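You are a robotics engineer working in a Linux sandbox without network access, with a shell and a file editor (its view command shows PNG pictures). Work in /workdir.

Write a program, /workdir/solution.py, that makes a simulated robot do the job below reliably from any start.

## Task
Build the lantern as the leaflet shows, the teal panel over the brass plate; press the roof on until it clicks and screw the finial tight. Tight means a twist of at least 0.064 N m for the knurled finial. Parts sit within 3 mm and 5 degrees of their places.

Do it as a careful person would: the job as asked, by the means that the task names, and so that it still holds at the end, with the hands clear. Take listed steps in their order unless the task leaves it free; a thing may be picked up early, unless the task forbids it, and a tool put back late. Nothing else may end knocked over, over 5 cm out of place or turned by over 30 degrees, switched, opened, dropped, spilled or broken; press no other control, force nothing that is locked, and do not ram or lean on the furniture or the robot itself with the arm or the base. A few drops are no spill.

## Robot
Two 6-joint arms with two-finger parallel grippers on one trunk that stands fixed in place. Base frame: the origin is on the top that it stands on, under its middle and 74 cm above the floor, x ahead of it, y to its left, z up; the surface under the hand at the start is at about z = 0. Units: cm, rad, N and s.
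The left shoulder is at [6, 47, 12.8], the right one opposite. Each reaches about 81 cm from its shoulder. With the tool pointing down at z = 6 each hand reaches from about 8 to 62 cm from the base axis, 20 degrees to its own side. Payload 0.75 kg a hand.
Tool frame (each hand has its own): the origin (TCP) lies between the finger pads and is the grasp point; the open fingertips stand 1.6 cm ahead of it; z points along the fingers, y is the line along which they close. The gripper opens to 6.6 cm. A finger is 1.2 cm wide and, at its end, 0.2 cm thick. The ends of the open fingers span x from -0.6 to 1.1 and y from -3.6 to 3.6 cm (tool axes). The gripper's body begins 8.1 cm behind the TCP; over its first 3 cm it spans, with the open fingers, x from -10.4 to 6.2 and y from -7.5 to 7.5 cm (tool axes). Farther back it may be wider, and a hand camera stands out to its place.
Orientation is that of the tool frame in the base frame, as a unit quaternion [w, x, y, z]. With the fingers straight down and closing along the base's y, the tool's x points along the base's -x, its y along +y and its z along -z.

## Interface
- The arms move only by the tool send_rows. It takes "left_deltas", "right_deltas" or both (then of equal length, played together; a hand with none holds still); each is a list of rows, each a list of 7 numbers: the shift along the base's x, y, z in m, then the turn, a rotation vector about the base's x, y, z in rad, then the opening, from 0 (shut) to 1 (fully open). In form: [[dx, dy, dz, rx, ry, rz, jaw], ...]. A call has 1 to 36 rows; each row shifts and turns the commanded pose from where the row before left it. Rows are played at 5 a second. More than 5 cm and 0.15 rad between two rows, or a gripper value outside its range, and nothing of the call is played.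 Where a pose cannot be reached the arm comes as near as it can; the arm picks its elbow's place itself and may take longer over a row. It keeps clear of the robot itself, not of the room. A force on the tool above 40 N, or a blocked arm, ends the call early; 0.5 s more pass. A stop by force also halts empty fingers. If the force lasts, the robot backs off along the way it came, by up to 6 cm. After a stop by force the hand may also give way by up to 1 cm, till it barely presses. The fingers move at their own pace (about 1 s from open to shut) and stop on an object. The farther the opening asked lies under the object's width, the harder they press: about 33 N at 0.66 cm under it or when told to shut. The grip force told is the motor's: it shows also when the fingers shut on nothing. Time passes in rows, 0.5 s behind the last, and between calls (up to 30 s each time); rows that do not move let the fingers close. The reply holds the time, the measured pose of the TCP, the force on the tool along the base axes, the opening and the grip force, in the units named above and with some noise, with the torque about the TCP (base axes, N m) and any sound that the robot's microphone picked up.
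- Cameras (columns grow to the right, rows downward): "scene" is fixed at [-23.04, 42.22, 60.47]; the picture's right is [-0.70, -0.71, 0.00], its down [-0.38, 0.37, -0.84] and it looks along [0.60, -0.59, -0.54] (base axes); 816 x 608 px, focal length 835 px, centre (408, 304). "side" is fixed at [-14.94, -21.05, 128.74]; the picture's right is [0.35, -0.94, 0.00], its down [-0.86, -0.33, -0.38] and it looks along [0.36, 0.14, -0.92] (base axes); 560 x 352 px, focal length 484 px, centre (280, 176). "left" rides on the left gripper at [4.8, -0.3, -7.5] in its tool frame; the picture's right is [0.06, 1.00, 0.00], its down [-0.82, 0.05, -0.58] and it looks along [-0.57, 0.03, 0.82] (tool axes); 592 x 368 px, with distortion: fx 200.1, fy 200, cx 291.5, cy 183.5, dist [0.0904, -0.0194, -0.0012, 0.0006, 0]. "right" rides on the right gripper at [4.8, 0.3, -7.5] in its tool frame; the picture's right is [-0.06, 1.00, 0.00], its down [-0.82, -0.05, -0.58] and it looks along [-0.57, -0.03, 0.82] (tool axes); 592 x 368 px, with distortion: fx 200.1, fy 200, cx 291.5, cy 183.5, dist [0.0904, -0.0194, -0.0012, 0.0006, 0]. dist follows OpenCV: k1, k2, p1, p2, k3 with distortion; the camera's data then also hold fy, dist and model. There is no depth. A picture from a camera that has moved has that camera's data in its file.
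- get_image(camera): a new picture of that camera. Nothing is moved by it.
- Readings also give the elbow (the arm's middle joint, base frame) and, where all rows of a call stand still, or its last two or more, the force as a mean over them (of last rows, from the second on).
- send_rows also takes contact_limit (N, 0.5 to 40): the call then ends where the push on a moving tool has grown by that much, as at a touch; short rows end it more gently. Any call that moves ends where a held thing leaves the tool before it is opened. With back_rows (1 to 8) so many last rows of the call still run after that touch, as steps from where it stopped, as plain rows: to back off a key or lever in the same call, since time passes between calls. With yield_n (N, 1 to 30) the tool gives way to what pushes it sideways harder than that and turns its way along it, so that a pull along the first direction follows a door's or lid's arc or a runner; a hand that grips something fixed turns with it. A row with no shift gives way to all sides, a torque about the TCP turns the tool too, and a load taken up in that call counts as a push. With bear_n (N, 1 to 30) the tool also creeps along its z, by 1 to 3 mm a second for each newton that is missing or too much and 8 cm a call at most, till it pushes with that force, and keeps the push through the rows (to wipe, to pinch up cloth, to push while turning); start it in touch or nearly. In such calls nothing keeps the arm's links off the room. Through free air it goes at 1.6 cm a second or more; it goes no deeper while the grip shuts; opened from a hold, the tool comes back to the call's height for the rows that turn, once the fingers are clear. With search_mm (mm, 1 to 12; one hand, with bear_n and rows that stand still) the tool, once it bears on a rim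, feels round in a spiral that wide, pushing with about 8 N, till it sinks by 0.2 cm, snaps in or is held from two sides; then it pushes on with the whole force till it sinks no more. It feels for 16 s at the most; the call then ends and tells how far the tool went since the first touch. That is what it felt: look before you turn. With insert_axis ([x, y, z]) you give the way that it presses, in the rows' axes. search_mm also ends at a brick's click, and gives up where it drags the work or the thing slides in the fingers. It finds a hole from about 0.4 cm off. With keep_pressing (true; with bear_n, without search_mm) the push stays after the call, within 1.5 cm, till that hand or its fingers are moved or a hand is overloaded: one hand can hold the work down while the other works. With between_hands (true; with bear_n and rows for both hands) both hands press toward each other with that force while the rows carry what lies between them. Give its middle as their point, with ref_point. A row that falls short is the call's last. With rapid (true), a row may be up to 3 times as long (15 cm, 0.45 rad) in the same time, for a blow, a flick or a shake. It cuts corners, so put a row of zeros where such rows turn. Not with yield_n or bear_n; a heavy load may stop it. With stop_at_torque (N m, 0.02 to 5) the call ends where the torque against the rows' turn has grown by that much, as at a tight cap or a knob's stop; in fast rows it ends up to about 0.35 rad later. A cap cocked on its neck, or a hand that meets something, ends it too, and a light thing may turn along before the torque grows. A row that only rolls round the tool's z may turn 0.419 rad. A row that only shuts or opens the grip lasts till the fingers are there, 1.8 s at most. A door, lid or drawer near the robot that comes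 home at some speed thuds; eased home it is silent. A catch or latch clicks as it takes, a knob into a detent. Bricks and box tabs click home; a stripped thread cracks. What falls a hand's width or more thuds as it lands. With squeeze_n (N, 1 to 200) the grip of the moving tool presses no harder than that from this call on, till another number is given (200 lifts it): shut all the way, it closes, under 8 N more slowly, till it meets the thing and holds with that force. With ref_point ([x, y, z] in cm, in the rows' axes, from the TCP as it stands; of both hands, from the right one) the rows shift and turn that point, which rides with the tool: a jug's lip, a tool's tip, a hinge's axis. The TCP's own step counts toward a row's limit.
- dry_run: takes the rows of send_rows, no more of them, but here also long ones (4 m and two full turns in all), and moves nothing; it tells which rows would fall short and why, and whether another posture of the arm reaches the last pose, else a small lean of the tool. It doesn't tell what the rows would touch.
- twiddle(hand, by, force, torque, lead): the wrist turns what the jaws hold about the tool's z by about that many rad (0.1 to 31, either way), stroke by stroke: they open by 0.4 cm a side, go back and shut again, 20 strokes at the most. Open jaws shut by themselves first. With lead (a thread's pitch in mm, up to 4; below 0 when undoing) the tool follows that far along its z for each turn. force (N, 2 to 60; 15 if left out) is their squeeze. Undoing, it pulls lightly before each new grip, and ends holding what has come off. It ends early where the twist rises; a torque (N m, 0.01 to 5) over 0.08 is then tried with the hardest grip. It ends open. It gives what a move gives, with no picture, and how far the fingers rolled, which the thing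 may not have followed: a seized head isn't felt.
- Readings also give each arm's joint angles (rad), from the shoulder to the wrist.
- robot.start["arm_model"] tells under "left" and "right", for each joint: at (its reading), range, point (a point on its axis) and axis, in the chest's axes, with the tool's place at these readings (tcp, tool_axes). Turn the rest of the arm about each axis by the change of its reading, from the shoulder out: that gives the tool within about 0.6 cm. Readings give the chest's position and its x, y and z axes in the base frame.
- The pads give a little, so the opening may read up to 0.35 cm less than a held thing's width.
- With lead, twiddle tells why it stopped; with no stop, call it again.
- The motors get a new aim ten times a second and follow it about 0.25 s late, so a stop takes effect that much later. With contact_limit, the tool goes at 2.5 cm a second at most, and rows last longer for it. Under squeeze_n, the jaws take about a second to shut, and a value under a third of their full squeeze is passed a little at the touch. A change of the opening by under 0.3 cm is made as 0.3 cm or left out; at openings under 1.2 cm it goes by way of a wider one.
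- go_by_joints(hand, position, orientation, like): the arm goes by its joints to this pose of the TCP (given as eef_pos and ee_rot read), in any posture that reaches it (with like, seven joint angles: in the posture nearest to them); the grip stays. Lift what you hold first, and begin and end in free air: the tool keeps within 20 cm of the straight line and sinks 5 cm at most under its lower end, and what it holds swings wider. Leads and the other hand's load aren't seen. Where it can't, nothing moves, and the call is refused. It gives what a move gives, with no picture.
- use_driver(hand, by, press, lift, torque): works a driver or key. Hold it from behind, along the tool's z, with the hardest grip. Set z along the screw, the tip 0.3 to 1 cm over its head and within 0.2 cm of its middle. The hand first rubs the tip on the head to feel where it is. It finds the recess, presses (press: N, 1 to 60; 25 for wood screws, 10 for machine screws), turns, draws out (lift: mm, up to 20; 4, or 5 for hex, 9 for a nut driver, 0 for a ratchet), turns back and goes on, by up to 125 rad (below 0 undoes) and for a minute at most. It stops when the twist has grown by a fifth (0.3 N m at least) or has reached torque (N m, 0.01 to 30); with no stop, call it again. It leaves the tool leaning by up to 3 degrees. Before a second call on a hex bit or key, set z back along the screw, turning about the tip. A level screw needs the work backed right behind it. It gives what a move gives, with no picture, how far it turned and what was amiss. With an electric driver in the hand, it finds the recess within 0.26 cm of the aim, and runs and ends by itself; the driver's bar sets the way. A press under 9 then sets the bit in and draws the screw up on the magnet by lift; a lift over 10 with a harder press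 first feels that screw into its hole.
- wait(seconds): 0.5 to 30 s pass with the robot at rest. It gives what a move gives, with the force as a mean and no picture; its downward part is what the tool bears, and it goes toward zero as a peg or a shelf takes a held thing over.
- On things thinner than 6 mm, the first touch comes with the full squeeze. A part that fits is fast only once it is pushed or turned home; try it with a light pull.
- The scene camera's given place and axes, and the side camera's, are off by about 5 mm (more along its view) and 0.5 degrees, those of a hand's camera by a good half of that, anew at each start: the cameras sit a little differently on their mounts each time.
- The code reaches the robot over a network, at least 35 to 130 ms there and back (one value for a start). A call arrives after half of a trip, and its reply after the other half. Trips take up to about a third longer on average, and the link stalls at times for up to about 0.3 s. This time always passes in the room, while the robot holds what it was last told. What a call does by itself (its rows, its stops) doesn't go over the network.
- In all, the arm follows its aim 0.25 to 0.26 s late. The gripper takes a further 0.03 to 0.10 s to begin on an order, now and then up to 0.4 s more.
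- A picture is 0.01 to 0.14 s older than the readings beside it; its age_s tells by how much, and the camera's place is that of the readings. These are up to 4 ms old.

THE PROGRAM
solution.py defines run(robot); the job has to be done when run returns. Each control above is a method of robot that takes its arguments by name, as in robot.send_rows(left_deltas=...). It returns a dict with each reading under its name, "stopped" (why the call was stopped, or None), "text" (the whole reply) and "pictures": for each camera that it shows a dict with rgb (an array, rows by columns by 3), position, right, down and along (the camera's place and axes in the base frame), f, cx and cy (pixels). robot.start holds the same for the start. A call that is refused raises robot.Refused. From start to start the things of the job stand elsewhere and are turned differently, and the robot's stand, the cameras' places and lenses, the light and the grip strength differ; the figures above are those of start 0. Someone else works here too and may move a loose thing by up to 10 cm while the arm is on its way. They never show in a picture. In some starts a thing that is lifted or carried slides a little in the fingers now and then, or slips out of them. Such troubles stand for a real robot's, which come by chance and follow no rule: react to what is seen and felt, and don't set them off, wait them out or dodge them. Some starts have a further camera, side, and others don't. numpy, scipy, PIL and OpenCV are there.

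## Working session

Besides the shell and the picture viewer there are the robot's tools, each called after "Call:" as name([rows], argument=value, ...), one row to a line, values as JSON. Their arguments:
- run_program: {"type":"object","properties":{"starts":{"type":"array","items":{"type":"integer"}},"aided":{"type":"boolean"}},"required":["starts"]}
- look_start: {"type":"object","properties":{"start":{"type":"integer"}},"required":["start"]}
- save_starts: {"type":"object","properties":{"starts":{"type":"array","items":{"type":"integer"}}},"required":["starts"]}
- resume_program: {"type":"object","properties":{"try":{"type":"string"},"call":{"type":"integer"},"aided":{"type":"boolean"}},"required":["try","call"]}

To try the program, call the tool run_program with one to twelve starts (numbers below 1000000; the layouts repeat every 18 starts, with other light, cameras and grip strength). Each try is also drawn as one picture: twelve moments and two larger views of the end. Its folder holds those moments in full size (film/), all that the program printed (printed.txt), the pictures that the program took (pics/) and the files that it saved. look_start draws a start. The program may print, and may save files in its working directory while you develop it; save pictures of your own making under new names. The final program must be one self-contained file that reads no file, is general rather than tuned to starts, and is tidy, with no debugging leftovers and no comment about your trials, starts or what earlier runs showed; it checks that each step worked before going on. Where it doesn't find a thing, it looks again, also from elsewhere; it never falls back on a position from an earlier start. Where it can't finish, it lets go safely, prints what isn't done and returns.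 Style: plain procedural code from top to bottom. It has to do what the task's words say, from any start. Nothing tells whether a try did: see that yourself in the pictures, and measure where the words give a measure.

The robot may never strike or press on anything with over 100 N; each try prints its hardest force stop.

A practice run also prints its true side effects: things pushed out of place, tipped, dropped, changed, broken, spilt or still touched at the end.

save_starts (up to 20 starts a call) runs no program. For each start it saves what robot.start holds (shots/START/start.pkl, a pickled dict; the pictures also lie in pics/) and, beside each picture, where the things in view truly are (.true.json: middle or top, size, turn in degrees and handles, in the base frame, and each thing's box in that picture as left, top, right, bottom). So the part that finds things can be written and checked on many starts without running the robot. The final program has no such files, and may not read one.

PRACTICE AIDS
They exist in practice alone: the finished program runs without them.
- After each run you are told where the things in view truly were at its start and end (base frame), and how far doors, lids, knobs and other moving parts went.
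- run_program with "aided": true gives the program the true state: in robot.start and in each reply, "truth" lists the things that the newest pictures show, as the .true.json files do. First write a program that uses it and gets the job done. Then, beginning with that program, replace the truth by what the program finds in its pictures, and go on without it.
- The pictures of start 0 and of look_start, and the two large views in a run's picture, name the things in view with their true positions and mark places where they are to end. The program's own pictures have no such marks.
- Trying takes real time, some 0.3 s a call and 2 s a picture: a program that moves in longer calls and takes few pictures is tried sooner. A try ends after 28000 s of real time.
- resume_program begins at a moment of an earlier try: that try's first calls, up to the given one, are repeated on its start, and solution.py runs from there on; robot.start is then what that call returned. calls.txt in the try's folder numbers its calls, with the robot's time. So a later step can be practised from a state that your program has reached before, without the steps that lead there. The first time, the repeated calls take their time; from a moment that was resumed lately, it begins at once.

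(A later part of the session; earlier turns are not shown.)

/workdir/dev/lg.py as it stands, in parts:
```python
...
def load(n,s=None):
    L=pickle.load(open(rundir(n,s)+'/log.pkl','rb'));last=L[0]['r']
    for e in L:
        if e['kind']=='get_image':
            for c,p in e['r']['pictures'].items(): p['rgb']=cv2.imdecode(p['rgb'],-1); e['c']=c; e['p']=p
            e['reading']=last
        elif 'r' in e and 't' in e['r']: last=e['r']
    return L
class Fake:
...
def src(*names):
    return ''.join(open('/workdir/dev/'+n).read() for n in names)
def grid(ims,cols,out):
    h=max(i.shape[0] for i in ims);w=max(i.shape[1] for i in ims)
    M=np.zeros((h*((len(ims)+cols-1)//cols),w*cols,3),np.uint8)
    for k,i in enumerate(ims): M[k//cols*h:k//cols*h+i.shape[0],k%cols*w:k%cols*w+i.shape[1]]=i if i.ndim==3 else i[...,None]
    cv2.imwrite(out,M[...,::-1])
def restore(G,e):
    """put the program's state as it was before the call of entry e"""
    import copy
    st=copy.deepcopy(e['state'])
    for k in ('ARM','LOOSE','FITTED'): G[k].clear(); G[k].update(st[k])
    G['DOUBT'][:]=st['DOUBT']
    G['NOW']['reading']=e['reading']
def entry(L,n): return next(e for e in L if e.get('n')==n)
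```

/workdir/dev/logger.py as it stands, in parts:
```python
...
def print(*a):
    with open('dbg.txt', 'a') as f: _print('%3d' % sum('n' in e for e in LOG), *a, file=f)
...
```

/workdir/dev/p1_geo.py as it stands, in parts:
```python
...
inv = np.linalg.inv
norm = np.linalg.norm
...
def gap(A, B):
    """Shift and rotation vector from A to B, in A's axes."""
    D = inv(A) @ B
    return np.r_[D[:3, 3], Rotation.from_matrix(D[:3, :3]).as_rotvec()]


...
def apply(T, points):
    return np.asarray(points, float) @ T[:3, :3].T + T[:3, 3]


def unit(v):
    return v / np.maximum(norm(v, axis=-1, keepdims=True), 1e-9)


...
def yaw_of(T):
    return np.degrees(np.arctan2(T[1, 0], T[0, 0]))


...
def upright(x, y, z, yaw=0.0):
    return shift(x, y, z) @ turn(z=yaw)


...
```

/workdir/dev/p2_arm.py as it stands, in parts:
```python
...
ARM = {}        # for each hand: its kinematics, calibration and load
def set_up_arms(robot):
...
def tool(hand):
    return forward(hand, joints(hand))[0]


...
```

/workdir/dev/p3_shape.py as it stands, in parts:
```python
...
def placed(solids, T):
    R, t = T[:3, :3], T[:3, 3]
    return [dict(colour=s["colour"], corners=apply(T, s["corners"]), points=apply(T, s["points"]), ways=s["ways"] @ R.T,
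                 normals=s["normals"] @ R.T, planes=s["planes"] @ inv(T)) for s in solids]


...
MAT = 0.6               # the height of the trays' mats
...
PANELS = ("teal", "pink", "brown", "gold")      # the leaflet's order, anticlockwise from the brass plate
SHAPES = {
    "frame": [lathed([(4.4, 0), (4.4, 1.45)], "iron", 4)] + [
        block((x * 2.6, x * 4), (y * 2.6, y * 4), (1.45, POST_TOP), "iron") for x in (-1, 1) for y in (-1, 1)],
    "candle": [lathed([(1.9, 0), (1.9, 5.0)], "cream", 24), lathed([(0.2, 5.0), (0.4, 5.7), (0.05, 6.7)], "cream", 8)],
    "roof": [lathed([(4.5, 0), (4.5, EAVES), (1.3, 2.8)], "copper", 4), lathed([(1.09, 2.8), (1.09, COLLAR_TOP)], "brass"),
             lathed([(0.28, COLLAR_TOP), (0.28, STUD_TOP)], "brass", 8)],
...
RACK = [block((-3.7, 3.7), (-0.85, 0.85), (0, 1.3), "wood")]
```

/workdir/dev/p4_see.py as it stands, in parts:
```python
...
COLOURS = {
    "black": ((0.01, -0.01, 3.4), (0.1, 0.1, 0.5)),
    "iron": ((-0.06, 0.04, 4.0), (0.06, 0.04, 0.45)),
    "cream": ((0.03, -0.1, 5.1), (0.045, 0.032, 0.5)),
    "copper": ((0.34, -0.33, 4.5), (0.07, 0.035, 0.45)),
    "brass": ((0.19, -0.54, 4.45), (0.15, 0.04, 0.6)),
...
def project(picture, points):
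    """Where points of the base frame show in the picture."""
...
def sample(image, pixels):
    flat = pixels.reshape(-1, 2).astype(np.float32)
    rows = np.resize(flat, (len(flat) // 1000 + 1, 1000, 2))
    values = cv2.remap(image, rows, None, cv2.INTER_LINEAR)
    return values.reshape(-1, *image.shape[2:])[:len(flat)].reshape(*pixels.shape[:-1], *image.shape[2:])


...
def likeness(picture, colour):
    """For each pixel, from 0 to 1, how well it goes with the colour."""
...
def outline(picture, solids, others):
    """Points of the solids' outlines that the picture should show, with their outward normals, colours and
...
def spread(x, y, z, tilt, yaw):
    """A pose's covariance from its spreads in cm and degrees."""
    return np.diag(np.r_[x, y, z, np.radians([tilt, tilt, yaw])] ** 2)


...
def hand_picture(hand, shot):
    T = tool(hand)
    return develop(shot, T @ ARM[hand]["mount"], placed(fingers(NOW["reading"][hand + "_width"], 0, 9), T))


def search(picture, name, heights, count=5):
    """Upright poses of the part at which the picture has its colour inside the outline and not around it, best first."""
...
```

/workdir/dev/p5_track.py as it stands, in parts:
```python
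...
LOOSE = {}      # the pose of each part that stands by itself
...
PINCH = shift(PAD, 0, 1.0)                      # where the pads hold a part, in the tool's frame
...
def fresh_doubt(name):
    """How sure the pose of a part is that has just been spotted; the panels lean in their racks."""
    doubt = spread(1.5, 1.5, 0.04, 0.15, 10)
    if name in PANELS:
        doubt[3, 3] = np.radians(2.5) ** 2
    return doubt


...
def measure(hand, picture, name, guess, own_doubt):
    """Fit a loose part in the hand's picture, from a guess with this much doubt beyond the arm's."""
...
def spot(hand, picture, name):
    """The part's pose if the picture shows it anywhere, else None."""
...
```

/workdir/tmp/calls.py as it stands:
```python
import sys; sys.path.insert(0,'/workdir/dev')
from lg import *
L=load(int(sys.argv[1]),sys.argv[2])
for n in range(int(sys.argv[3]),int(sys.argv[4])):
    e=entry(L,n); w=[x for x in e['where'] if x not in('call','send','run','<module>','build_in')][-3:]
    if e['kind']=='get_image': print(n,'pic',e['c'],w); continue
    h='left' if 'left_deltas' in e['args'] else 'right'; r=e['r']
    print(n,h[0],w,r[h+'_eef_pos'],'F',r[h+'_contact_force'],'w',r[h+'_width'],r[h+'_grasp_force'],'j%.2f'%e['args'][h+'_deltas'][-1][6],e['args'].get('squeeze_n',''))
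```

View /workdir/runs/032_start44/film.png

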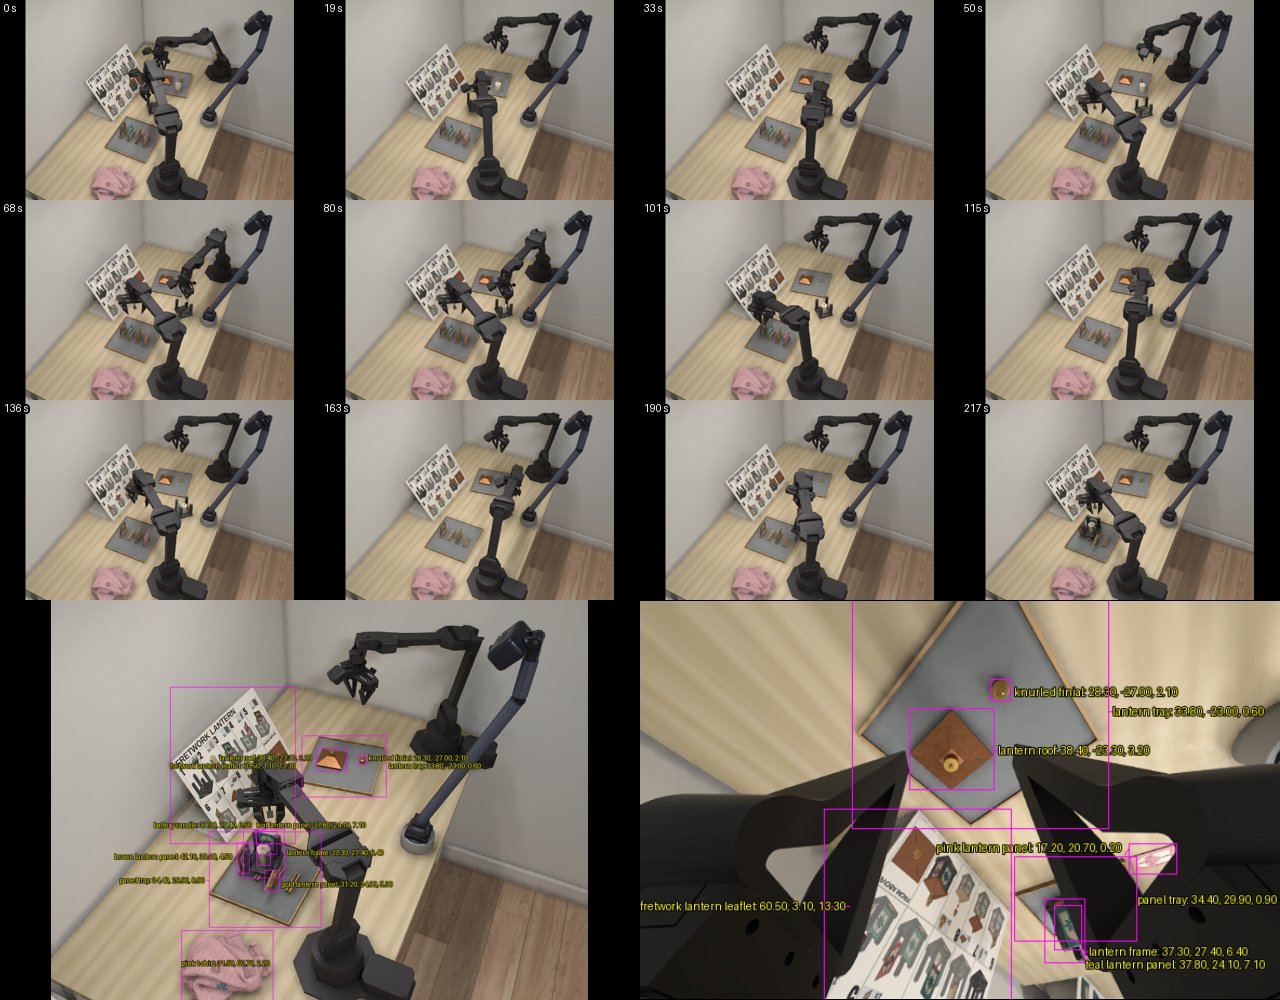

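```bash
cd /workdir; cat > tmp/pics.py <<'EOF'
import sys; sys.path.insert(0,'/workdir/dev')
from lg import *
L=load(int(sys.argv[1]),sys.argv[2]); sc=float(sys.argv[3]); ims=[]
for n in map(int,sys.argv[4:]):
    e=entry(L,n); im=cv2.resize(e['p']['rgb'],None,fx=sc,fy=sc,interpolation=cv2.INTER_AREA if sc<1 else cv2.INTER_CUBIC)
    cv2.putText(im,str(n),(5,20),0,0.7,(255,255,0),2); ims.append(im)
grid(ims,2 if sc>=0.9 else 3,'/workdir/tmp/a.png')
EOF
python tmp/pics.py 32 44 0.75 106 108 110 112 114 116; python tmp/calls.py 32 44 111 135 | grep -v pic| cut -c1-140; sed -n '106,134p' runs/032_start44/calls.txt | tr '\n' ';'
```

```text
111 l ['look_around', 'travel', 'move'] [17.71, 3.04, 24.0] F [0.6, -5.0, -0.4] w 0.19 28.7 j0.00 
113 l ['look_around', 'travel', 'move'] [27.68, 3.21, 24.39] F [-4.3, 8.3, -6.7] w 0.19 28.3 j0.00 
115 l ['look_around', 'travel', 'move'] [17.39, 11.79, 23.96] F [2.4, -5.8, 0.1] w 0.19 28.8 j0.00 
117 l ['look_around', 'travel', 'move'] [27.55, 13.25, 24.1] F [1.3, -1.3, -1.3] w 0.19 28.6 j0.00 
119 l ['look_around', 'travel', 'move'] [22.52, 20.91, 24.06] F [2.9, -5.9, 1.7] w 0.19 29.3 j0.00 
121 l ['look_around', 'travel', 'move'] [37.43, 14.22, 24.28] F [-6.7, 6.2, -6.5] w 0.19 29.0 j0.00 
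123 l ['look_around', 'travel', 'move'] [32.69, 23.44, 23.7] F [2.9, -4.6, -0.3] w 0.19 29.3 j0.00 
125 l ['look_around', 'travel', 'move'] [41.46, 23.92, 24.43] F [-1.1, 0.4, -0.1] w 0.19 28.7 j0.00 
127 l ['look_around', 'travel', 'move'] [34.61, 32.62, 23.97] F [-0.2, -0.2, -1.3] w 0.19 29.2 j0.00 
129 l ['stand_aside', 'travel', 'move'] [12.47, 20.94, 8.6] F [-0.5, 2.2, -1.1] w 0.19 29.4 j0.00 
130 l ['stand_aside', 'carry', 'move'] [12.75, 20.46, 7.45] F [-0.6, 4.7, 28.3] w 0.19 28.9 j0.00 
131 l ['clear_hands', 'let_go', 'move'] [12.76, 20.49, 7.5] F [-1.8, 1.8, -2.1] w 0.19 28.8 j0.00 
132 l ['clear_hands', 'let_go', 'set_opening'] [12.77, 20.48, 7.5] F [0.1, 3.5, -1.7] w 2.4 0.0 j0.36 200
133 l ['clear_hands', 'let_go', 'move'] [12.71, 20.31, 12.02] F [0.8, 2.5, -3.9] w 2.4 0.1 j0.36 
134 l ['park', 'travel', 'move'] [32.37, 29.75, 24.03] F [-3.9, 1.5, -5.8] w 2.4 0.1 j0.36 
106 166.2 s get_image;107 168.3 s send_rows;108 168.4 s get_image;109 170.1 s send_rows;110 170.2 s get_image;111 177.8 s send_rows;112 177.9 s get_image;113 180.8 s send_rows;114 180.9 s get_image;115 183.9 s send_rows;116 184.0 s get_image;117 186.9 s send_rows;118 187.0 s get_image;119 189.9 s send_rows;120 189.9 s get_image;121 193.6 s send_rows;122 193.8 s get_image;123 196.6 s send_rows;124 196.6 s get_image;125 199.7 s send_rows;126 199.7 s get_image;127 202.8 s send_rows;128 202.9 s get_image;129 207.5 s send_rows;130 209.5 s send_rows;131 210.9 s send_rows;132 212.3 s send_rows;133 214.2 s send_rows;134 217.0 s send_rows;
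```

View /workdir/tmp/a.png

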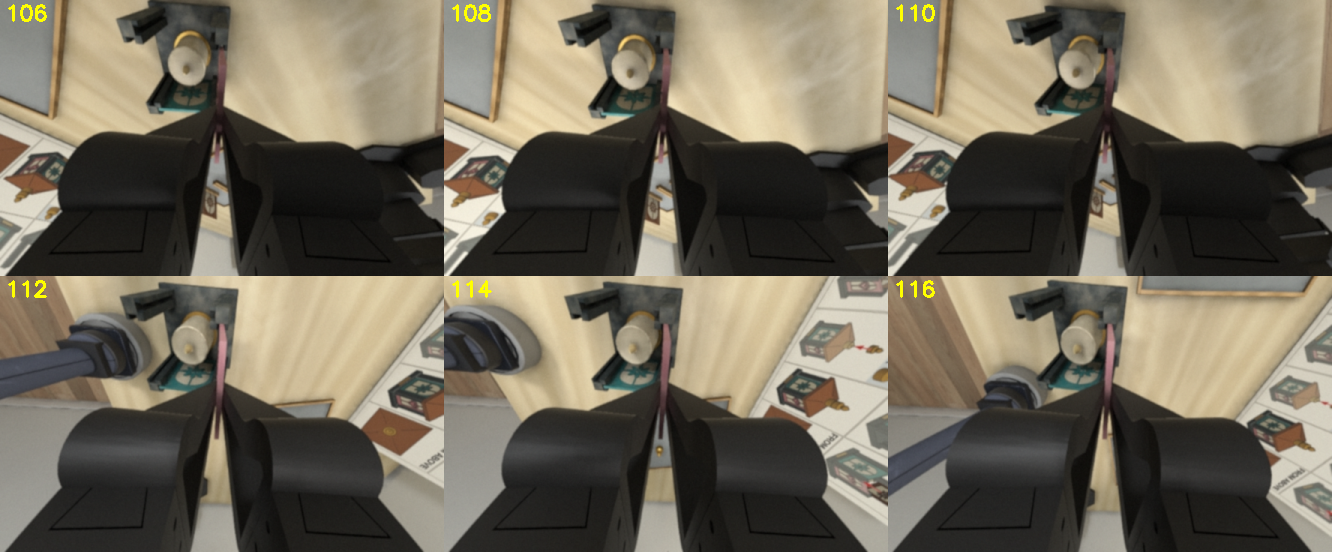

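```bash
cd /workdir; cat > tmp/zoom.py <<'EOF'
import sys; sys.path.insert(0,'/workdir/dev')
from lg import *
# run start x0 y0 x1 y1 scale calls...
L=load(int(sys.argv[1]),sys.argv[2]); x0,y0,x1,y1=map(int,sys.argv[3:7]); sc=float(sys.argv[7]); ims=[]
for n in map(int,sys.argv[8:]):
    e=entry(L,n); im=e['p']['rgb'][y0:y1,x0:x1]
    im=(255*(im/255.)**0.6).astype(np.uint8); im=cv2.resize(im,None,fx=sc,fy=sc,interpolation=cv2.INTER_CUBIC)
    cv2.putText(im,str(n),(5,20),0,0.7,(255,255,0),2); ims.append(im)
grid(ims,max(1,int(1500/ims[0].shape[1])),'/workdir/tmp/a.png')
EOF
python tmp/zoom.py 32 44 268 30 328 110 5 104 106 108 110 112; grep -h -B1 -A1 ' lower' runs/032_*/dbg.txt | grep -A1 'hover.*grip \[.* 6\.' | grep lower | awk '{gsub(/[][]/," ");print $3,$4,$5}' | sort -k3 -n | awk '{printf "%s/%s/%s  ", $1,$2,$3}'; echo; grep -c squared runs/032_*/dbg.txt | tr '\n' ' '
```

```text
-0.18/0.06/-0.64  -0.18/0.07/-0.56  -0.23/-0.01/-0.4  -0./-0.08/-0.32  -0.15/0.04/-0.28  -0.33/0./-0.25  -0.14/0.01/-0.23  -0.03/-0.05/-0.21  -0.32/-0.04/-0.21  0./0.07/-0.21  -0.01/0./-0.19  -0.1/-0.14/-0.19  -0.14/0.01/-0.18  0.16/-0.13/-0.18  -0.19/-0.14/-0.17  -0.29/-0.02/-0.16  -0.01/-0.05/-0.14  0.02/-0.04/-0.13  -0.03/-0.05/-0.1  -0.11/0.02/-0.1  0.02/0.03/-0.1  -0.13/0.01/-0.09  0.02/-0.02/-0.06  -0.11/-0.13/-0.05  -0.14/-0.04/-0.05  -0.01/0.01/-0.04  -0.15/0.04/-0.03  -0.02/-0.06/-0.01  -0.14/0.04/-0.01  -0.18/0.12/0.01  -0.24/0./0.01  -0.1/-0.01/0.02  0.01/-0.09/0.02  -0.24/0.05/0.04  -0.01/-0.14/0.06  -0.14/0.05/0.06  -0.13/0./0.07  -0.21/0.03/0.08  -0.04/0.06/0.09  -0.05/0.02/0.09  -0.2/0.03/0.09  0.11/0.01/0.11  -0.21/-0.12/0.12  -0.05/0.05/0.13  -0.08/0.11/0.14  -0.13/-0.04/0.15  0.04/-0.01/0.15  -0.01/0.06/0.16  -0.17/-0.01/0.17  0.13/0.03/0.18  -0.04/-0.09/0.2  -0.02/-0.07/0.21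  -0.16/-0.02/0.22  -0.05/0.05/0.25  -0.14/-0.18/0.25  -0.13/0.02/0.33  -0.18/0.19/0.44  0.07/0.03/0.71  
runs/032_start36/dbg.txt:0 runs/032_start37/dbg.txt:2 runs/032_start38/dbg.txt:0 runs/032_start39/dbg.txt:0 runs/032_start40/dbg.txt:0 runs/032_start41/dbg.txt:0 runs/032_start42/dbg.txt:0 runs/032_start43/dbg.txt:0 runs/032_start44/dbg.txt:0 runs/032_start45/dbg.txt:0 runs/032_start46/dbg.txt:0 runs/032_start47/dbg.txt:0 
```

View /workdir/tmp/a.png

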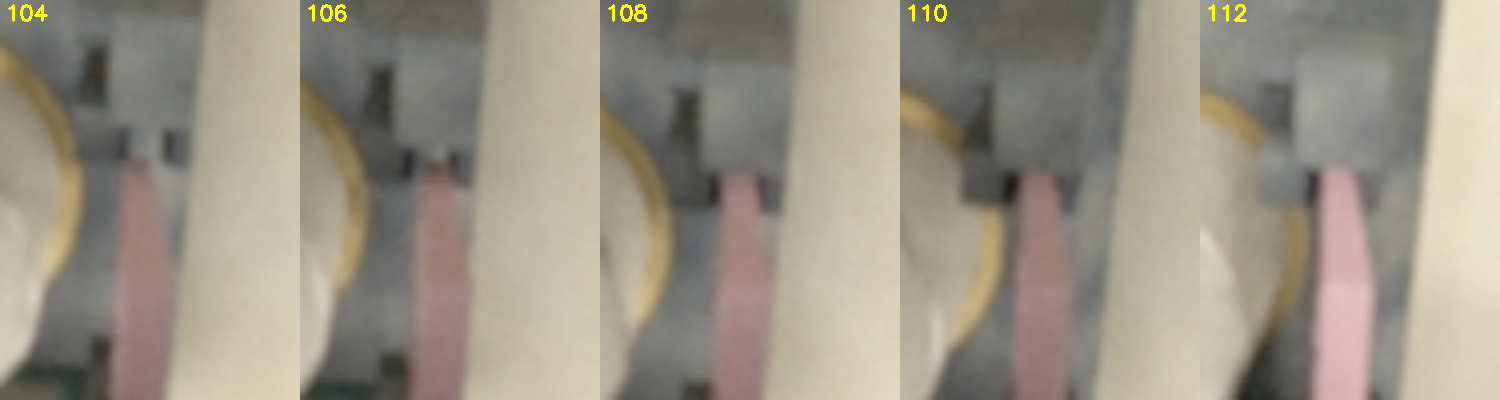

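```bash
cd /workdir; cat > tmp/t12.py <<'EOF'
import sys,glob; sys.path.insert(0,'/workdir/dev')
from lg import *
exec(src('p1_geo.py','p2_arm.py','p3_shape.py','p4_see.py','p5_track.py','p6_handle.py'))
for d in sorted(glob.glob('/workdir/runs/%03d_*'%int(sys.argv[1]))):
    s=d.split('start')[1]; L=pickle.load(open(d+'/log.pkl','rb')); out={}
    E=[e for e in L if 'n' in e]
    for e,nx in zip(E,E[1:]):
        if e['kind']=='get_image' and e['state']['ARM']['left']['load'] in PANELS and ('hover' in e['where'] or 'lower' in e['where']):
            a=nx['state']['ARM']['left']; b=e['state']['ARM']['left']
            if np.allclose(a['grip'],b['grip']): continue
            g=gap(PINCH,a['grip']@inv(a['gripped'])@PINCH)
            out.setdefault(a['load'],[]).append((e['n'],g[2],np.degrees(g[4]),'lower' in e['where']))
    for k,v in out.items():
        if max(abs(x[1]) for x in v)>0.22: print(s,k,v[0][0],' '.join('%s%.1f/%d'%('L' if x[3] else '',x[1],round(x[2])) for x in v)[:200])
EOF
python tmp/t12.py 32
```

```text
37 pink 82 0.2/0 0.3/0 0.2/1 -0.7/2 -0.7/2 L0.2/0 0.2/0 0.3/0 L0.3/-1
37 brown 119 0.0/0 -0.3/0 0.0/0 0.0/0 0.0/0 L0.0/-1 -0.3/2 0.0/1 0.0/1 0.0/1 0.0/1 L0.0/1
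44 pink 100 -0.4/3 -0.7/2 -0.2/1 -0.3/0 L-0.6/2 -0.2/1
46 brown 115 0.4/-1 L0.3/-2 0.3/0 0.4/-1 0.4/0 0.4/0 L0.2/0
47 teal 64 -0.1/-1 -0.1/0 -0.1/0 -0.1/0 L-0.1/0 -0.1/0 -0.1/0 -0.1/0 -0.1/0 L-0.0/-2 -0.1/0 -0.1/0 0.6/2 0.6/1 0.6/1 0.6/2 L0.6/2 0.6/1 0.6/2 0.6/2 L0.6/1 0.6/1 0.6/1 0.6/2 0.6/2 0.6/2 0.6/1 L0.6/2
47 pink 138 0.4/1 0.4/0 L0.4/-1
47 brown 165 0.5/-2 0.5/-2 L0.5/-2
```

```bash
cd /workdir; for s in 36 37 38 45 47; do echo == $s; grep -v 'stroke\|regrip\|left\|call' runs/032_start$s/dbg.txt | sed -n '/teal attempt/,/roof attempt/p' | sed 's/True//; s/attempt.*//; s/  */ /g; s/\[ /[/g; s/grip.*\(....\)\] *$/g\1/; s/hover/h/; s/lower/L/' | tr '\n' '|' | cut -c1-1300; echo; done
```

```text
== 36
 49 teal | 54 h 1 [-0. -0.03 0.16] g6.67| 56 L [-0. -0.08 -0.32] | 61 L [-0.04 -0.02 -0.3 ] | 72 pink | 77 h 1 [-0.02 0. -0.03] g6.78| 79 L [-0.01 0. -0.19] | 84 L [-0.01 -0.05 -0.15] |107 brown |112 h 1 [-0.11 -0.02 0.12] g6.49|114 L [0.02 -0.04 -0.13] |119 L [0.06 -0.04 0.23] |143 gold |156 h 5 [0.13 -0.05 -0.4 ] g6.67|158 L [-0.1 -0.01 0.02] |163 L [-0.02 0.02 0.14] |188 roof |

== 37
 52 teal | 59 h 2 [0.04 -0.01 -0.24] g6.55| 61 L [0.11 0.01 0.11] | 66 L [0.16 0.05 0.64] | 79 pink | 90 h 4 [-0.06 -0.06 -0.13] g5.84| 92 L [-0.28 0.12 -0.56] | 96 h 1 [-0. -0. 0.07] g6.89| 98 L [-0.14 -0.04 -0.05] |103 L [-0.05 0.05 0.15] |116 brown |127 h 4 [-0. 0.01 0.05] g6.73|129 L [-0.01 -0.05 -0.14] |134 L [-0.08 0.17 1.65] |143 squared [-0.96 0. -0. ] [-0.88 0. 6.61] believed [13.06 19.91 3.94] []|147 squared [-0.2 0. 0.1] [0.15 0. 6.82] believed [13.05 19.71 3.85] []|157 h 4 [-0.1 0.04 0.04] g6.83|159 L [-0.08 0.11 0.14] |164 L [-0.14 0. 0.53] |183 gold |188 h 1 [0.03 -0.02 0.04] g6.54|190 L [0.13 0.03 0.18] |195 L [0.11 0.12 0.25] |210 roof |

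== 38
 65 teal | 78 h 5 [-0.03 -0.09 -0.13] g6.58| 80 L [-0.32 -0.04 -0.21] | 86 h 2 [-0.02 -0. -0.07] g6.58| 88 L [-0.18 0.12 0.01] | 94 h 2 [0.02 -0.02 0.05] g6.58| 96 L [0.01 -0.09 0.02] |101 L [0.15 -0.23 0.22] |116 pink |125 h 3 [0.08 -0.01 -0.05] g6.7 |127 L [-0.24 0. 0.01] |129 h 0 [-0.14 0.01 0.17] g6.71|131 L [-0.18 0.19 0.44] |137 h 2 [0.2 0.01 -0.06] g6.69|139 L [-0.04 0.06 0.09] |144 L [-0.1 0.08 0.5 ] |163 brown |168 h 1 [0.12 0.03 -0.22] g6.51|170 L [-0.14 0.04 -0.01] |175 L [-0.02 0.05 0.89] |193 gold |202 h 3 [0.08 0.02 -0.14] g6.89|204 L [-0.24 0.05 0.04] |212 h 3 [0.05 0.07 -0.14] g6.9 |214 L [-0.15 0.04 -0.03] |222 h 3 [0.08 -0.02 -0.2 ] g6.89|224 L [-0.1 -0.14 -0.19] |229 L [0.11 -0.01 -0.04] |257 roof |

== 45
 62 teal | 69 h 2 [0.01 0.01 0.17] g6.87| 71 L [-0.29 -0.02 -0.16] | 81 h 4 [-0.02 0.08 -0.21] g6.87| 83 L [-0.23 -0.01 -0.4 ] | 89 h 2 [-0.02 -0.03 -0.09] g6.87| 91 L [0.02 -0.02 -0.06] | 96 L [-0.14 0.03 0.05] |109 pink |122 h 5 [0.17 -0.03 -0.11] g6.73|124 L [-0.16 -0.02 0.22] |128 h 1 [0.08 -0.02 0.02] g6.74|130 L [-0.21 0.03 0.08] |134 h 1 [0.12 -0.03 -0.04] g6.73|136 L [-0.19 -0.14 -0.17] |144 h 3 [0.05 0.04 -0.06] g6.74|146 L [0.16 -0.13 -0.18] |151 L [0.03 -0.1 0.11] |164 brown |175 h 4 [-0.01 -0.06 0.09] g6.88|177 L [-0.17 -0.01 0.17] |181 h 1 [-0.01 -0.07 -0.22] g6.88|183 L [-0.13 -0.04 0.15] |188 L [-0.05 -0.05 0.18] |204 gold |211 h 2 [-0.06 -0.03 0.12] g6.42|213 L [-0.14 0.01 -0.18] |218 L [-0.01 0. -0.22] |239 roof |

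== 47
 61 teal | 70 h 3 [0.1 0. 0.13] g6.76| 72 L [-0.21 -0.12 0.12] | 80 h 3 [-0.07 -0.02 -0.19] g6.75| 82 L [-0.33 0. -0.25] | 94 h 5 [0.12 -0.03 0.07] g7.46| 96 L [-0.15 0.04 0.21] |102 h 2 [-0.03 -0. -0.1 ] g7.46|104 L [-0.25 -0.07 -0.14] |116 h 5 [-0.19 -0.29 -0.12] g7.47|118 L [0.1 -0.06 -0.05] |123 L [0.04 0.01 -0.01] |135 pink |140 h 1 [0.04 0.06 -0.09] g7.17|142 L [-0.05 0.07 -0.15] |147 L [-0.04 0.03 0.36] |162 brown |167 h 1 [0.15 0.02 -0.22] g7.34|169 L [-0.09 -0.02 -0.29] |174 L [-0.13 0.02 0.12] |192 gold |199 h 2 [0.04 0.05 -0.03] g6.7 |201 L [-0.01 -0.14 0.06] |206 L [0.11 -0.23 0.04] |222 roof |
```

```bash
cd /workdir; python tmp/calls.py 32 43 98 150 | grep -v pic | cut -c1-75 | head -16; python tmp/pics.py 32 43 0.75 100 102 104 106 108 110
```

```text
99 l ['look_around', 'travel', 'move'] [33.96, 24.26, 23.84] F [-1.1, 1.5, 
101 l ['look_around', 'travel', 'move'] [24.06, 21.21, 23.76] F [0.1, 0.2, 
103 l ['look_around', 'travel', 'move'] [42.69, 24.14, 23.52] F [-9.0, 6.1,
105 l ['look_around', 'travel', 'move'] [36.0, 33.65, 23.56] F [-1.0, -0.4,
107 l ['look_around', 'travel', 'move'] [28.95, 12.77, 23.65] F [-2.2, 5.6,
109 l ['look_around', 'travel', 'move'] [38.39, 13.74, 23.76] F [-1.4, 0.9,
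111 l ['look_around', 'travel', 'move'] [28.6, 2.92, 23.64] F [-3.2, 8.2, -
113 l ['look_around', 'travel', 'move'] [18.51, 2.25, 23.07] F [-0.7, 5.1, 
115 l ['look_around', 'travel', 'move'] [18.86, 11.64, 23.87] F [0.9, -2.2,
117 l ['park', 'travel', 'move'] [34.2, 30.53, 23.75] F [2.4, -0.7, -1.2] w
118 r ['look_around', 'travel', 'move'] [32.79, -24.01, 24.33] F [1.8, 0.4,
120 r ['line_up', 'travel', 'move'] [35.78, -25.11, 12.83] F [3.7, 2.3, 1.5
122 r ['take', 'line_up', 'move'] [36.37, -21.92, 11.93] F [1.0, 0.4, 0.0] 
124 r ['look_around', 'travel', 'move'] [32.52, -23.91, 24.51] F [-5.6, -3.
126 r ['line_up', 'travel', 'move'] [35.84, -25.24, 12.78] F [3.5, 1.2, 0.5
128 r ['take', 'line_up', 'move'] [36.35, -21.82, 11.87] F [-0.8, -0.1, -0.
```

View /workdir/tmp/a.png

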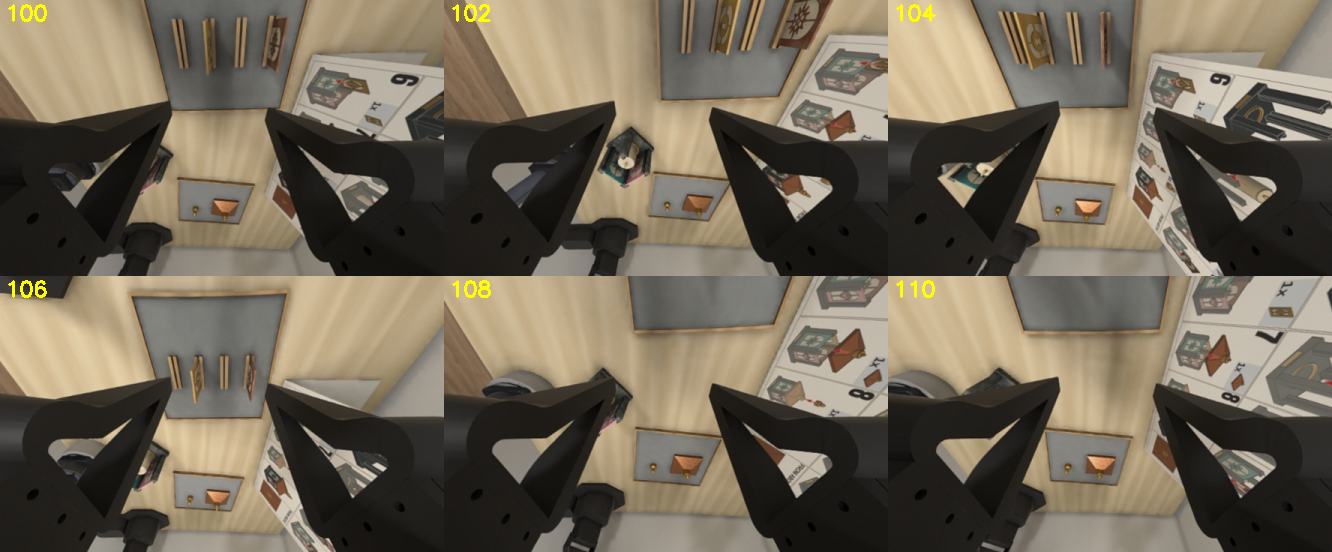

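```bash
cd /workdir; cat tmp/t5.py; cat > tmp/t13.py <<'EOF'
import sys; sys.path.insert(0,'/workdir/dev')
from lg import *
exec(src('p1_geo.py','p2_arm.py','p3_shape.py','p4_see.py','p5_track.py','p6_handle.py'))
L=load(int(sys.argv[1]),sys.argv[2]); set_up_arms(Fake(L[0]['r'])); name=sys.argv[3]
for n in map(int,sys.argv[4:]):
    e=entry(L,n); restore(globals(),e); h=e['c']; P=hand_picture(h,e['p']); LOOSE.pop(name,None)
    print(n,list(LOOSE))
    for T in search(P,name,[MAT]):
        f=measure(h,P,name,T,fresh_doubt(name))
        print('  ',T[:2,3],round(yaw_of(T)),'->',f['pose'][:2,3],round(yaw_of(f['pose'])),'share %.2f shown %.2f'%(f['share'],f['shown']),'side %.1f'%(inv(f["pose"]) @ P["pose"])[1, 3])
    if n==int(sys.argv[4]):
        lk=likeness(P,name); x,y=project(P,np.array([41.6,27.7,4.5])).astype(int); sl=np.s_[max(0,y-50):y+50,x-50:x+50]
        grid([cv2.resize(i,None,fx=4,fy=4,interpolation=cv2.INTER_NEAREST) for i in (e['p']['rgb'][sl],(lk[sl]*255).astype(np.uint8))],2,'/workdir/tmp/a.png')
EOF
python tmp/t13.py 32 43 brown 100 106
```

```text
# show spot candidates: args name run:start:call ...
import sys; sys.path.insert(0,'/workdir/dev')
from lg import *
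exec(src('p1_geo.py','p2_arm.py','p3_shape.py','p4_see.py','p5_track.py','p6_handle.py'))
KEY = dict(frame='lantern frame', candle='battery candle', roof='lantern roof', finial='knurled finial', **{n: n + ' lantern panel' for n in PANELS})
ims=[]
for a in sys.argv[1:]:
    name,run,s,n=a.split(':'); L=load(int(run),s); set_up_arms(Fake(L[0]['r']))
    e=entry(L,int(n)); restore(globals(),e); h=e['c']; P=hand_picture(h,e['p']); LOOSE.pop(name,None)
    t=next((t for t in e['r']['truth'] if t['name']==KEY[name]),None)
    z=0 if name=='frame' else MAT
    G=search(P,name,[z]); F=[measure(h,P,name,T,fresh_doubt(name)) for T in G]
    txt=a+' '
    if t:
        T=upright(*t['centre'][:2],z,t['yaw']); ft=measure(h,P,name,T,fresh_doubt(name)); txt+='true %s %.2f/%.2f |'%(t['centre'][:2],ft['share'],ft['shown'])
    print(txt,*['(%.0f %.0f %d %.2f/%.2f)'%(*f['pose'][:2,3],yaw_of(f['pose']),f['share'],f['shown']) for f in F])
    f=max(F,key=lambda f:f['share']+.2*f['shown']) if F else ft
    for f in ([f] if not t or (f['share']>0.65 and f['shown']>.55) else [ft]):
        c=project(P,apply(f['pose'],SHAPES[name][0]['corners'].mean(0))); R=22 if name=='finial' else 90 if name=='frame' else 45; k=140/R
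        M=np.float32([[k,0,140-c[0]*k],[0,k,140-c[1]*k]])
        im=cv2.warpAffine(e['p']['rgb'],M,(280,280),flags=cv2.INTER_CUBIC)
        if 'dev' in f:
            for p,tr_ in zip(project(P,f['dev'][0]),f['dev'][6]): cv2.circle(im,tuple(int(v) for v in (p-c)*k+140),1,(0,255,0) if tr_>.55 else (255,0,0),-1)
        ims+=[im,cv2.warpAffine((likeness(P,SHAPES[name][0]['colour'])*255).astype(np.uint8),M,(280,280))]
grid(ims,6 if len(ims)>8 else 4,'tmp/a.png')
100 ['frame']
   [40.5 27.5] 110 -> [40.63 27.29] 110 share 0.66 shown 0.69 side 6.3
   [43.5 26.5] 40 -> [43.07 26.78] 44 share 0.26 shown 0.68 side 9.3
   [42.5 27.5] 120 -> [41.74 27.59] 119 share 0.25 shown 0.68 side 6.9
   [40.5 30. ] 100 -> [40.72 30.28] 95 share 0.67 shown 0.39 side 7.9
   [44. 25.] 10 -> [44.16 25.29] 11 share 0.21 shown 0.68 side 6.6
106 ['frame', 'gold']
   [43.5 27. ] 170 -> [43.55 26.55] 175 share 0.34 shown 0.35 side -10.6
   [44.  25.5] 0 -> [43.7  26.11] 1 share 0.42 shown 0.34 side 12.6
   [38.5 29. ] 10 -> [38.49 27.87] 19 share 0.13 shown 0.75 side 11.1
   [44.5 24. ] 170 -> [44.26 24.14] 168 share 0.49 shown 0.33 side -12.5
   [40. 27.] 60 -> [41.28 27.01] 88 share 0.56 shown 0.79 side 5.6
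```

View /workdir/tmp/a.png

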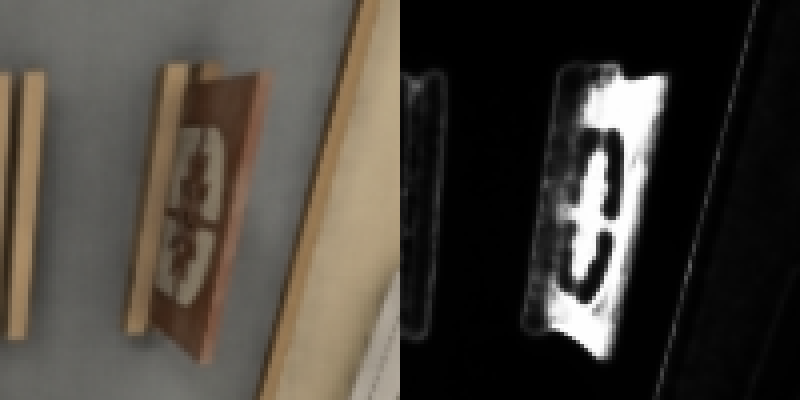

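```bash
cd /workdir; cat > tmp/mkset.py <<'EOF'
# builds tmp/set.pkl: lookout pictures with the parts' later, accurate poses
import sys,glob; sys.path.insert(0,'/workdir/dev')
from lg import *
exec(src('p1_geo.py','p2_arm.py','p3_shape.py','p4_see.py','p5_track.py','p6_handle.py'))
S=[]
for d in sorted(sum([glob.glob('/workdir/runs/%03d_*'%int(r)) for r in sys.argv[1:]],[])):
    L=pickle.load(open(d+'/log.pkl','rb')); E=[e for e in L if 'n' in e]; last=L[0]['r']; taken={}
    for e in E:
        if e['kind']=='get_image': e['reading']=last
        else: last=e['r']
        if 'take' in e['where'] and 'set_opening' in e['where'] and e['args'].get('squeeze_n')==200:
            st=e['state']
            for h in st['ARM']:
                if h+'_deltas' in e['args'] and st['ARM'][h]['opening']==0:
                    p=np.array(e['r'][h+'_eef_pos'][:2]); nm=min(st['LOOSE'],key=lambda k: norm(st['LOOSE'][k][:2,3]-p))
                    taken.setdefault(nm,(e['n'],st['LOOSE'][nm],st['ARM'][h]['offset']))
    if '032_start43' in d: taken['brown']=(999,upright(42.1,27.6,MAT,94),None)
    for e in E:
        if e['kind']=='get_image' and 'look_around' in e['where']:
            h=list(e['r']['pictures'])[0]
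            S.append(dict(tag=d[14:]+':%d'%e['n'],h=h,shot=e['r']['pictures'][h],state=e['state'],reading={k:v for k,v in e['reading'].items() if k not in('pictures','truth')},
               parts={k:v[1] for k,v in taken.items() if v[0]>e['n'] and k!='frame'},all=list(taken)))
    start={k:v for k,v in L[0]['r'].items() if k!='pictures'}
pickle.dump((S,start),open('/workdir/tmp/set.pkl','wb')); print(len(S))
EOF
python tmp/mkset.py 29 32; cat > tmp/t14.py <<'EOF'
# tone statistics along the outlines of known parts
import sys; sys.path.insert(0,'/workdir/dev')
from lg import *
exec(src('p1_geo.py','p2_arm.py','p3_shape.py','p4_see.py','p5_track.py','p6_handle.py'))
S,start=pickle.load(open('tmp/set.pkl','rb')); set_up_arms(Fake(start)); D={}
for s in S:
    restore(globals(),s); shot=dict(s['shot'],rgb=cv2.imdecode(s['shot']['rgb'],-1)); P=hand_picture(s['h'],shot)
    LOOSE.update(s['parts'])
    for name,T in s['parts'].items():
        if norm(T[:2,3]-P['pose'][:2,3])>22: continue
        f=measure(s['h'],P,name,T,spread(.4,.4,.04,1,2))
        if f['shown']<0.55 or f['share']<0.6: continue
        pts,nr,*_=f['dev']; px=project(P,pts); w=unit(project(P,pts+nr/100)-px); ok=f['dev'][6]>0.3
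        D.setdefault(name,[]).append((s['tag'],sample(P['tones'],px[ok]-2*w[ok])))
pickle.dump(D,open('tmp/tones.pkl','wb'))
for name,v in D.items():
    c=SHAPES[name][0]['colour']; tone,sp=np.array(COLOURS[c]); a,b=unit(tone[:2]); R=np.array([[a,-b,0],[b,a,0],[0,0,1]])
    X=np.vstack([t for _,t in v]); O=(X-tone)@R
    print(name,len(v),'pct 5/25/50/75/95 sat',np.percentile(O[:,0],[5,25,50,75,95]),'hue',np.percentile(O[:,1],[5,25,50,75,95]).round(3)*10,'/10 br',np.percentile(O[:,2],[5,50,95]),'spreads',sp)
    if name=='brown':
        for tag,t in v:
            if '43' in tag: print('    ',tag,np.percentile((t-tone)@R,[10,50,90],axis=0).T.ravel())
EOF
python tmp/t14.py
```

```text
190
candle 18 pct 5/25/50/75/95 sat [-0.1  -0.05 -0.03 -0.01  0.01] hue [-0.26 -0.12 -0.06  0.    0.1 ] /10 br [-0.64  0.07  0.36] spreads [0.04 0.03 0.5 ]
teal 18 pct 5/25/50/75/95 sat [-0.22 -0.13 -0.08 -0.02  0.07] hue [-0.3  -0.09  0.11  0.32  0.65] /10 br [-0.57 -0.    0.42] spreads [0.15 0.05 0.5 ]
pink 20 pct 5/25/50/75/95 sat [-0.06 -0.01  0.    0.02  0.04] hue [-0.58 -0.3  -0.11  0.34  0.57] /10 br [-0.52 -0.05  0.46] spreads [0.07 0.04 0.5 ]
gold 43 pct 5/25/50/75/95 sat [-0.23 -0.13 -0.08 -0.05  0.01] hue [-0.05  0.09  0.18  0.28  0.44] /10 br [-0.44  0.12  0.57] spreads [0.1  0.03 0.5 ]
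roof 22 pct 5/25/50/75/95 sat [-0.17 -0.08 -0.05 -0.02  0.14] hue [-3.15 -0.    0.16  0.29  0.44] /10 br [-0.31 -0.12  0.75] spreads [0.07 0.04 0.45]
finial 35 pct 5/25/50/75/95 sat [-0.26 -0.13 -0.05 -0.    0.05] hue [-0.31 -0.04  0.05  0.13  0.28] /10 br [-0.14  0.14  0.68] spreads [0.15 0.04 0.6 ]
brown 17 pct 5/25/50/75/95 sat [-0.11 -0.05 -0.02  0.02  0.06] hue [-0.41 -0.09  0.07  0.2   0.4 ] /10 br [-0.48  0.06  0.57] spreads [0.07 0.03 0.5 ]
     029_start13:43 [-0.07 -0.01  0.05 -0.03 -0.    0.02 -0.32  0.05  0.62]
     029_start15:43 [-0.07 -0.02  0.04 -0.03  0.01  0.03 -0.45 -0.06  0.52]
     032_start37:43 [-0.05  0.    0.07 -0.05  0.    0.03 -0.51 -0.03  0.45]
     032_start43:100 [-0.07 -0.03  0.05 -0.04  0.01  0.05 -0.38 -0.05  0.4 ]
     032_start43:104 [-0.21 -0.06 -0.01 -0.01  0.01  0.02 -0.32  0.01  0.21]
     032_start43:106 [-0.09 -0.03  0.04 -0.03  0.02  0.04 -0.12  0.15  0.51]
```

```bash
cd /workdir; cat > tmp/t15.py <<'EOF'
# recall / false sightings over the lookout set.  usage: t15.py names "python patch"
import sys; sys.path.insert(0,'/workdir/dev')
from lg import *
import time
cv2.setNumThreads(1)
exec(src('p1_geo.py','p2_arm.py','p3_shape.py','p4_see.py','p5_track.py','p6_handle.py'))
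if len(sys.argv)>2: exec(sys.argv[2])
S,start=pickle.load(open('tmp/set.pkl','rb')); set_up_arms(Fake(start)); t0=time.time()
for name in sys.argv[1].split(','):
    hit,miss,false=0,[],[]
    for s in S:
        if name not in s['parts']: continue
        restore(globals(),s); T=s['parts'][name]; P0=dict(lens=s['shot'],pose=tool(s['h'])@ARM[s['h']]['mount'])
        own=(s['h']=='left')==(name in PANELS)
        if not own and int(s['tag'].split(':')[1])%3: continue
        P=hand_picture(s['h'],dict(s['shot'],rgb=cv2.imdecode(s['shot']['rgb'],-1))); LOOSE.pop(name,None)
        others=[b for k,V in s['parts'].items() if k!=name for b in placed(SHAPES[k],V)]+(placed(RACK,T) if name in PANELS else [])
        shown=outline(P,placed(SHAPES[name],T),others)[4]
        inview=shown>0.6 and norm(T[:2,3]-P['pose'][:2,3])<24 and (name not in PANELS or abs((inv(T)@P['pose'])[1,3])>3.5)
        r=spot(s['h'],P,name)
        if r is None:
            if inview: miss.append(s['tag'][1:].replace('_start','/'))
        elif norm(r[:2,3]-T[:2,3])<2: hit+=1
        else: false.append(s['tag'][1:].replace('_start','/')+str(r[:2,3].round()))
    print(name,'hit',hit,'miss',len(miss),*miss[:12],'| false',len(false),*false[:6])
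print('%.0f s'%(time.time()-t0))
EOF
export OMP_NUM_THREADS=1 OPENBLAS_NUM_THREADS=1; python tmp/t15.py brown,gold,teal,pink > tmp/o1.txt & python tmp/t15.py candle,roof,finial > tmp/o2.txt; wait; cat tmp/o1.txt tmp/o2.txt
```

```text
brown hit 17 miss 4 29/12:49 32/43:42 32/43:100 32/43:106 | false 2 32/41:24[ 36. -21.] 32/43:135[ 37. -22.]
gold hit 13 miss 1 32/36:134 | false 0
teal hit 18 miss 0 | false 0
pink hit 18 miss 2 29/14:55 29/14:91 | false 0
32 s
candle hit 18 miss 0 | false 1 32/44:22[ 28. -18.]
roof hit 22 miss 6 32/36:19 32/36:171 32/36:175 32/46:19 32/46:168 32/46:172 | false 2 32/36:177[ 38. -35.] 32/46:174[ 36. -35.]
finial hit 25 miss 4 32/45:226 32/45:230 32/45:255 32/45:259 | false 19 29/11:23[ 38. -31.] 29/11:173[ 39. -31.] 29/13:20[ 39. -20.] 29/14:93[33. 12.] 29/14:188[ 37. -31.] 29/15:19[ 38. -19.]
35 s
```

```bash
cd /workdir; cat > tmp/t16.py <<'EOF'
# zoom on set items: name:tag ...
import sys; sys.path.insert(0,'/workdir/dev')
from lg import *
exec(src('p1_geo.py','p2_arm.py','p3_shape.py','p4_see.py','p5_track.py','p6_handle.py'))
S,start=pickle.load(open('tmp/set.pkl','rb')); set_up_arms(Fake(start)); ims=[]
for a in sys.argv[1:]:
    name,tag=a.split('@'); s=next(s for s in S if s['tag'][1:].replace('_start','/')==tag); h=s['h']
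    restore(globals(),s); rgb=cv2.imdecode(s['shot']['rgb'],-1); P=hand_picture(h,dict(s['shot'],rgb=rgb)); LOOSE.pop(name,None); T=s['parts'][name]
    ft=measure(h,P,name,T,fresh_doubt(name)); G=search(P,name,[MAT]); F=[measure(h,P,name,g,fresh_doubt(name)) for g in G]
    print(a,'true',T[:2,3].round(1),round(yaw_of(T)),'%.2f/%.2f |'%(ft['share'],ft['shown']),*['(%.0f %.0f %d %.2f/%.2f)'%(*f['pose'][:2,3],yaw_of(f['pose']),f['share'],f['shown']) for f in F[:4]])
    f=ft; c=project(P,apply(f['pose'],SHAPES[name][0]['corners'].mean(0))); R=22 if name=='finial' else 50; k=120/R
    M=np.float32([[k,0,120-c[0]*k],[0,k,120-c[1]*k]]); im=cv2.warpAffine(rgb,M,(240,240),flags=cv2.INTER_CUBIC)
    if 'dev' in f:
        for p,t in zip(project(P,f['dev'][0])[::2],f['dev'][6][::2]): cv2.circle(im,tuple(int(v) for v in (p-c)*k+120),1,(0,255,0) if t>.55 else (255,0,0),-1)
    ims+=[im,cv2.warpAffine((likeness(P,SHAPES[name][0]['colour'])*255).astype(np.uint8),M,(240,240))]
grid(ims,6,'tmp/a.png')
EOF
python tmp/t16.py brown@29/12:49 brown@32/43:100 brown@32/43:106 gold@32/36:134 roof@32/36:171 roof@32/36:175 roof@32/46:168 finial@32/45:226 finial@32/45:230
```

```text
brown@29/12:49 true [41.8 24.6] 92 0.95/0.75 | (40 26 69 0.35/0.70) (42 26 43 0.21/0.73) (41 26 115 0.30/0.68) (29 26 152 0.34/0.70)
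brown@32/43:100 true [42.1 27.6] 94 0.75/0.87 | (41 27 109 0.66/0.69) (43 27 43 0.26/0.68) (42 28 119 0.25/0.68) (41 30 94 0.67/0.39)
brown@32/43:106 true [42.1 27.6] 94 0.96/0.68 | (44 27 174 0.34/0.35) (44 26 0 0.42/0.34) (38 28 19 0.13/0.75) (44 24 167 0.49/0.33)
gold@32/36:134 true [32.3 16.9] 82 0.99/0.69 | (30 19 135 0.30/0.37) (34 18 135 0.16/0.68) (35 19 167 0.13/0.68) (34 14 178 0.17/0.68)
roof@32/36:171 true [ 37.5 -28.9] 3 0.02/1.00 | (38 -35 3 0.98/0.27) (38 -35 3 0.98/0.27) (40 -27 2 0.00/1.00) (38 -35 3 0.98/0.27)
roof@32/36:175 true [ 37.5 -28.9] 3 0.01/1.00 | (38 -35 3 1.00/0.24) (37 -26 1 0.01/1.00) (36 -26 3 0.00/0.95)
roof@32/46:168 true [ 37.2 -28. ] 0 0.00/1.00 | (36 -35 0 1.00/0.32) (36 -35 0 1.00/0.32) (36 -35 0 1.00/0.32) (36 -26 0 0.03/1.00)
finial@32/45:226 true [ 27.  -29.7] -1 0.00/1.00 |
finial@32/45:230 true [ 27.  -29.7] -1 0.00/1.00 |
```

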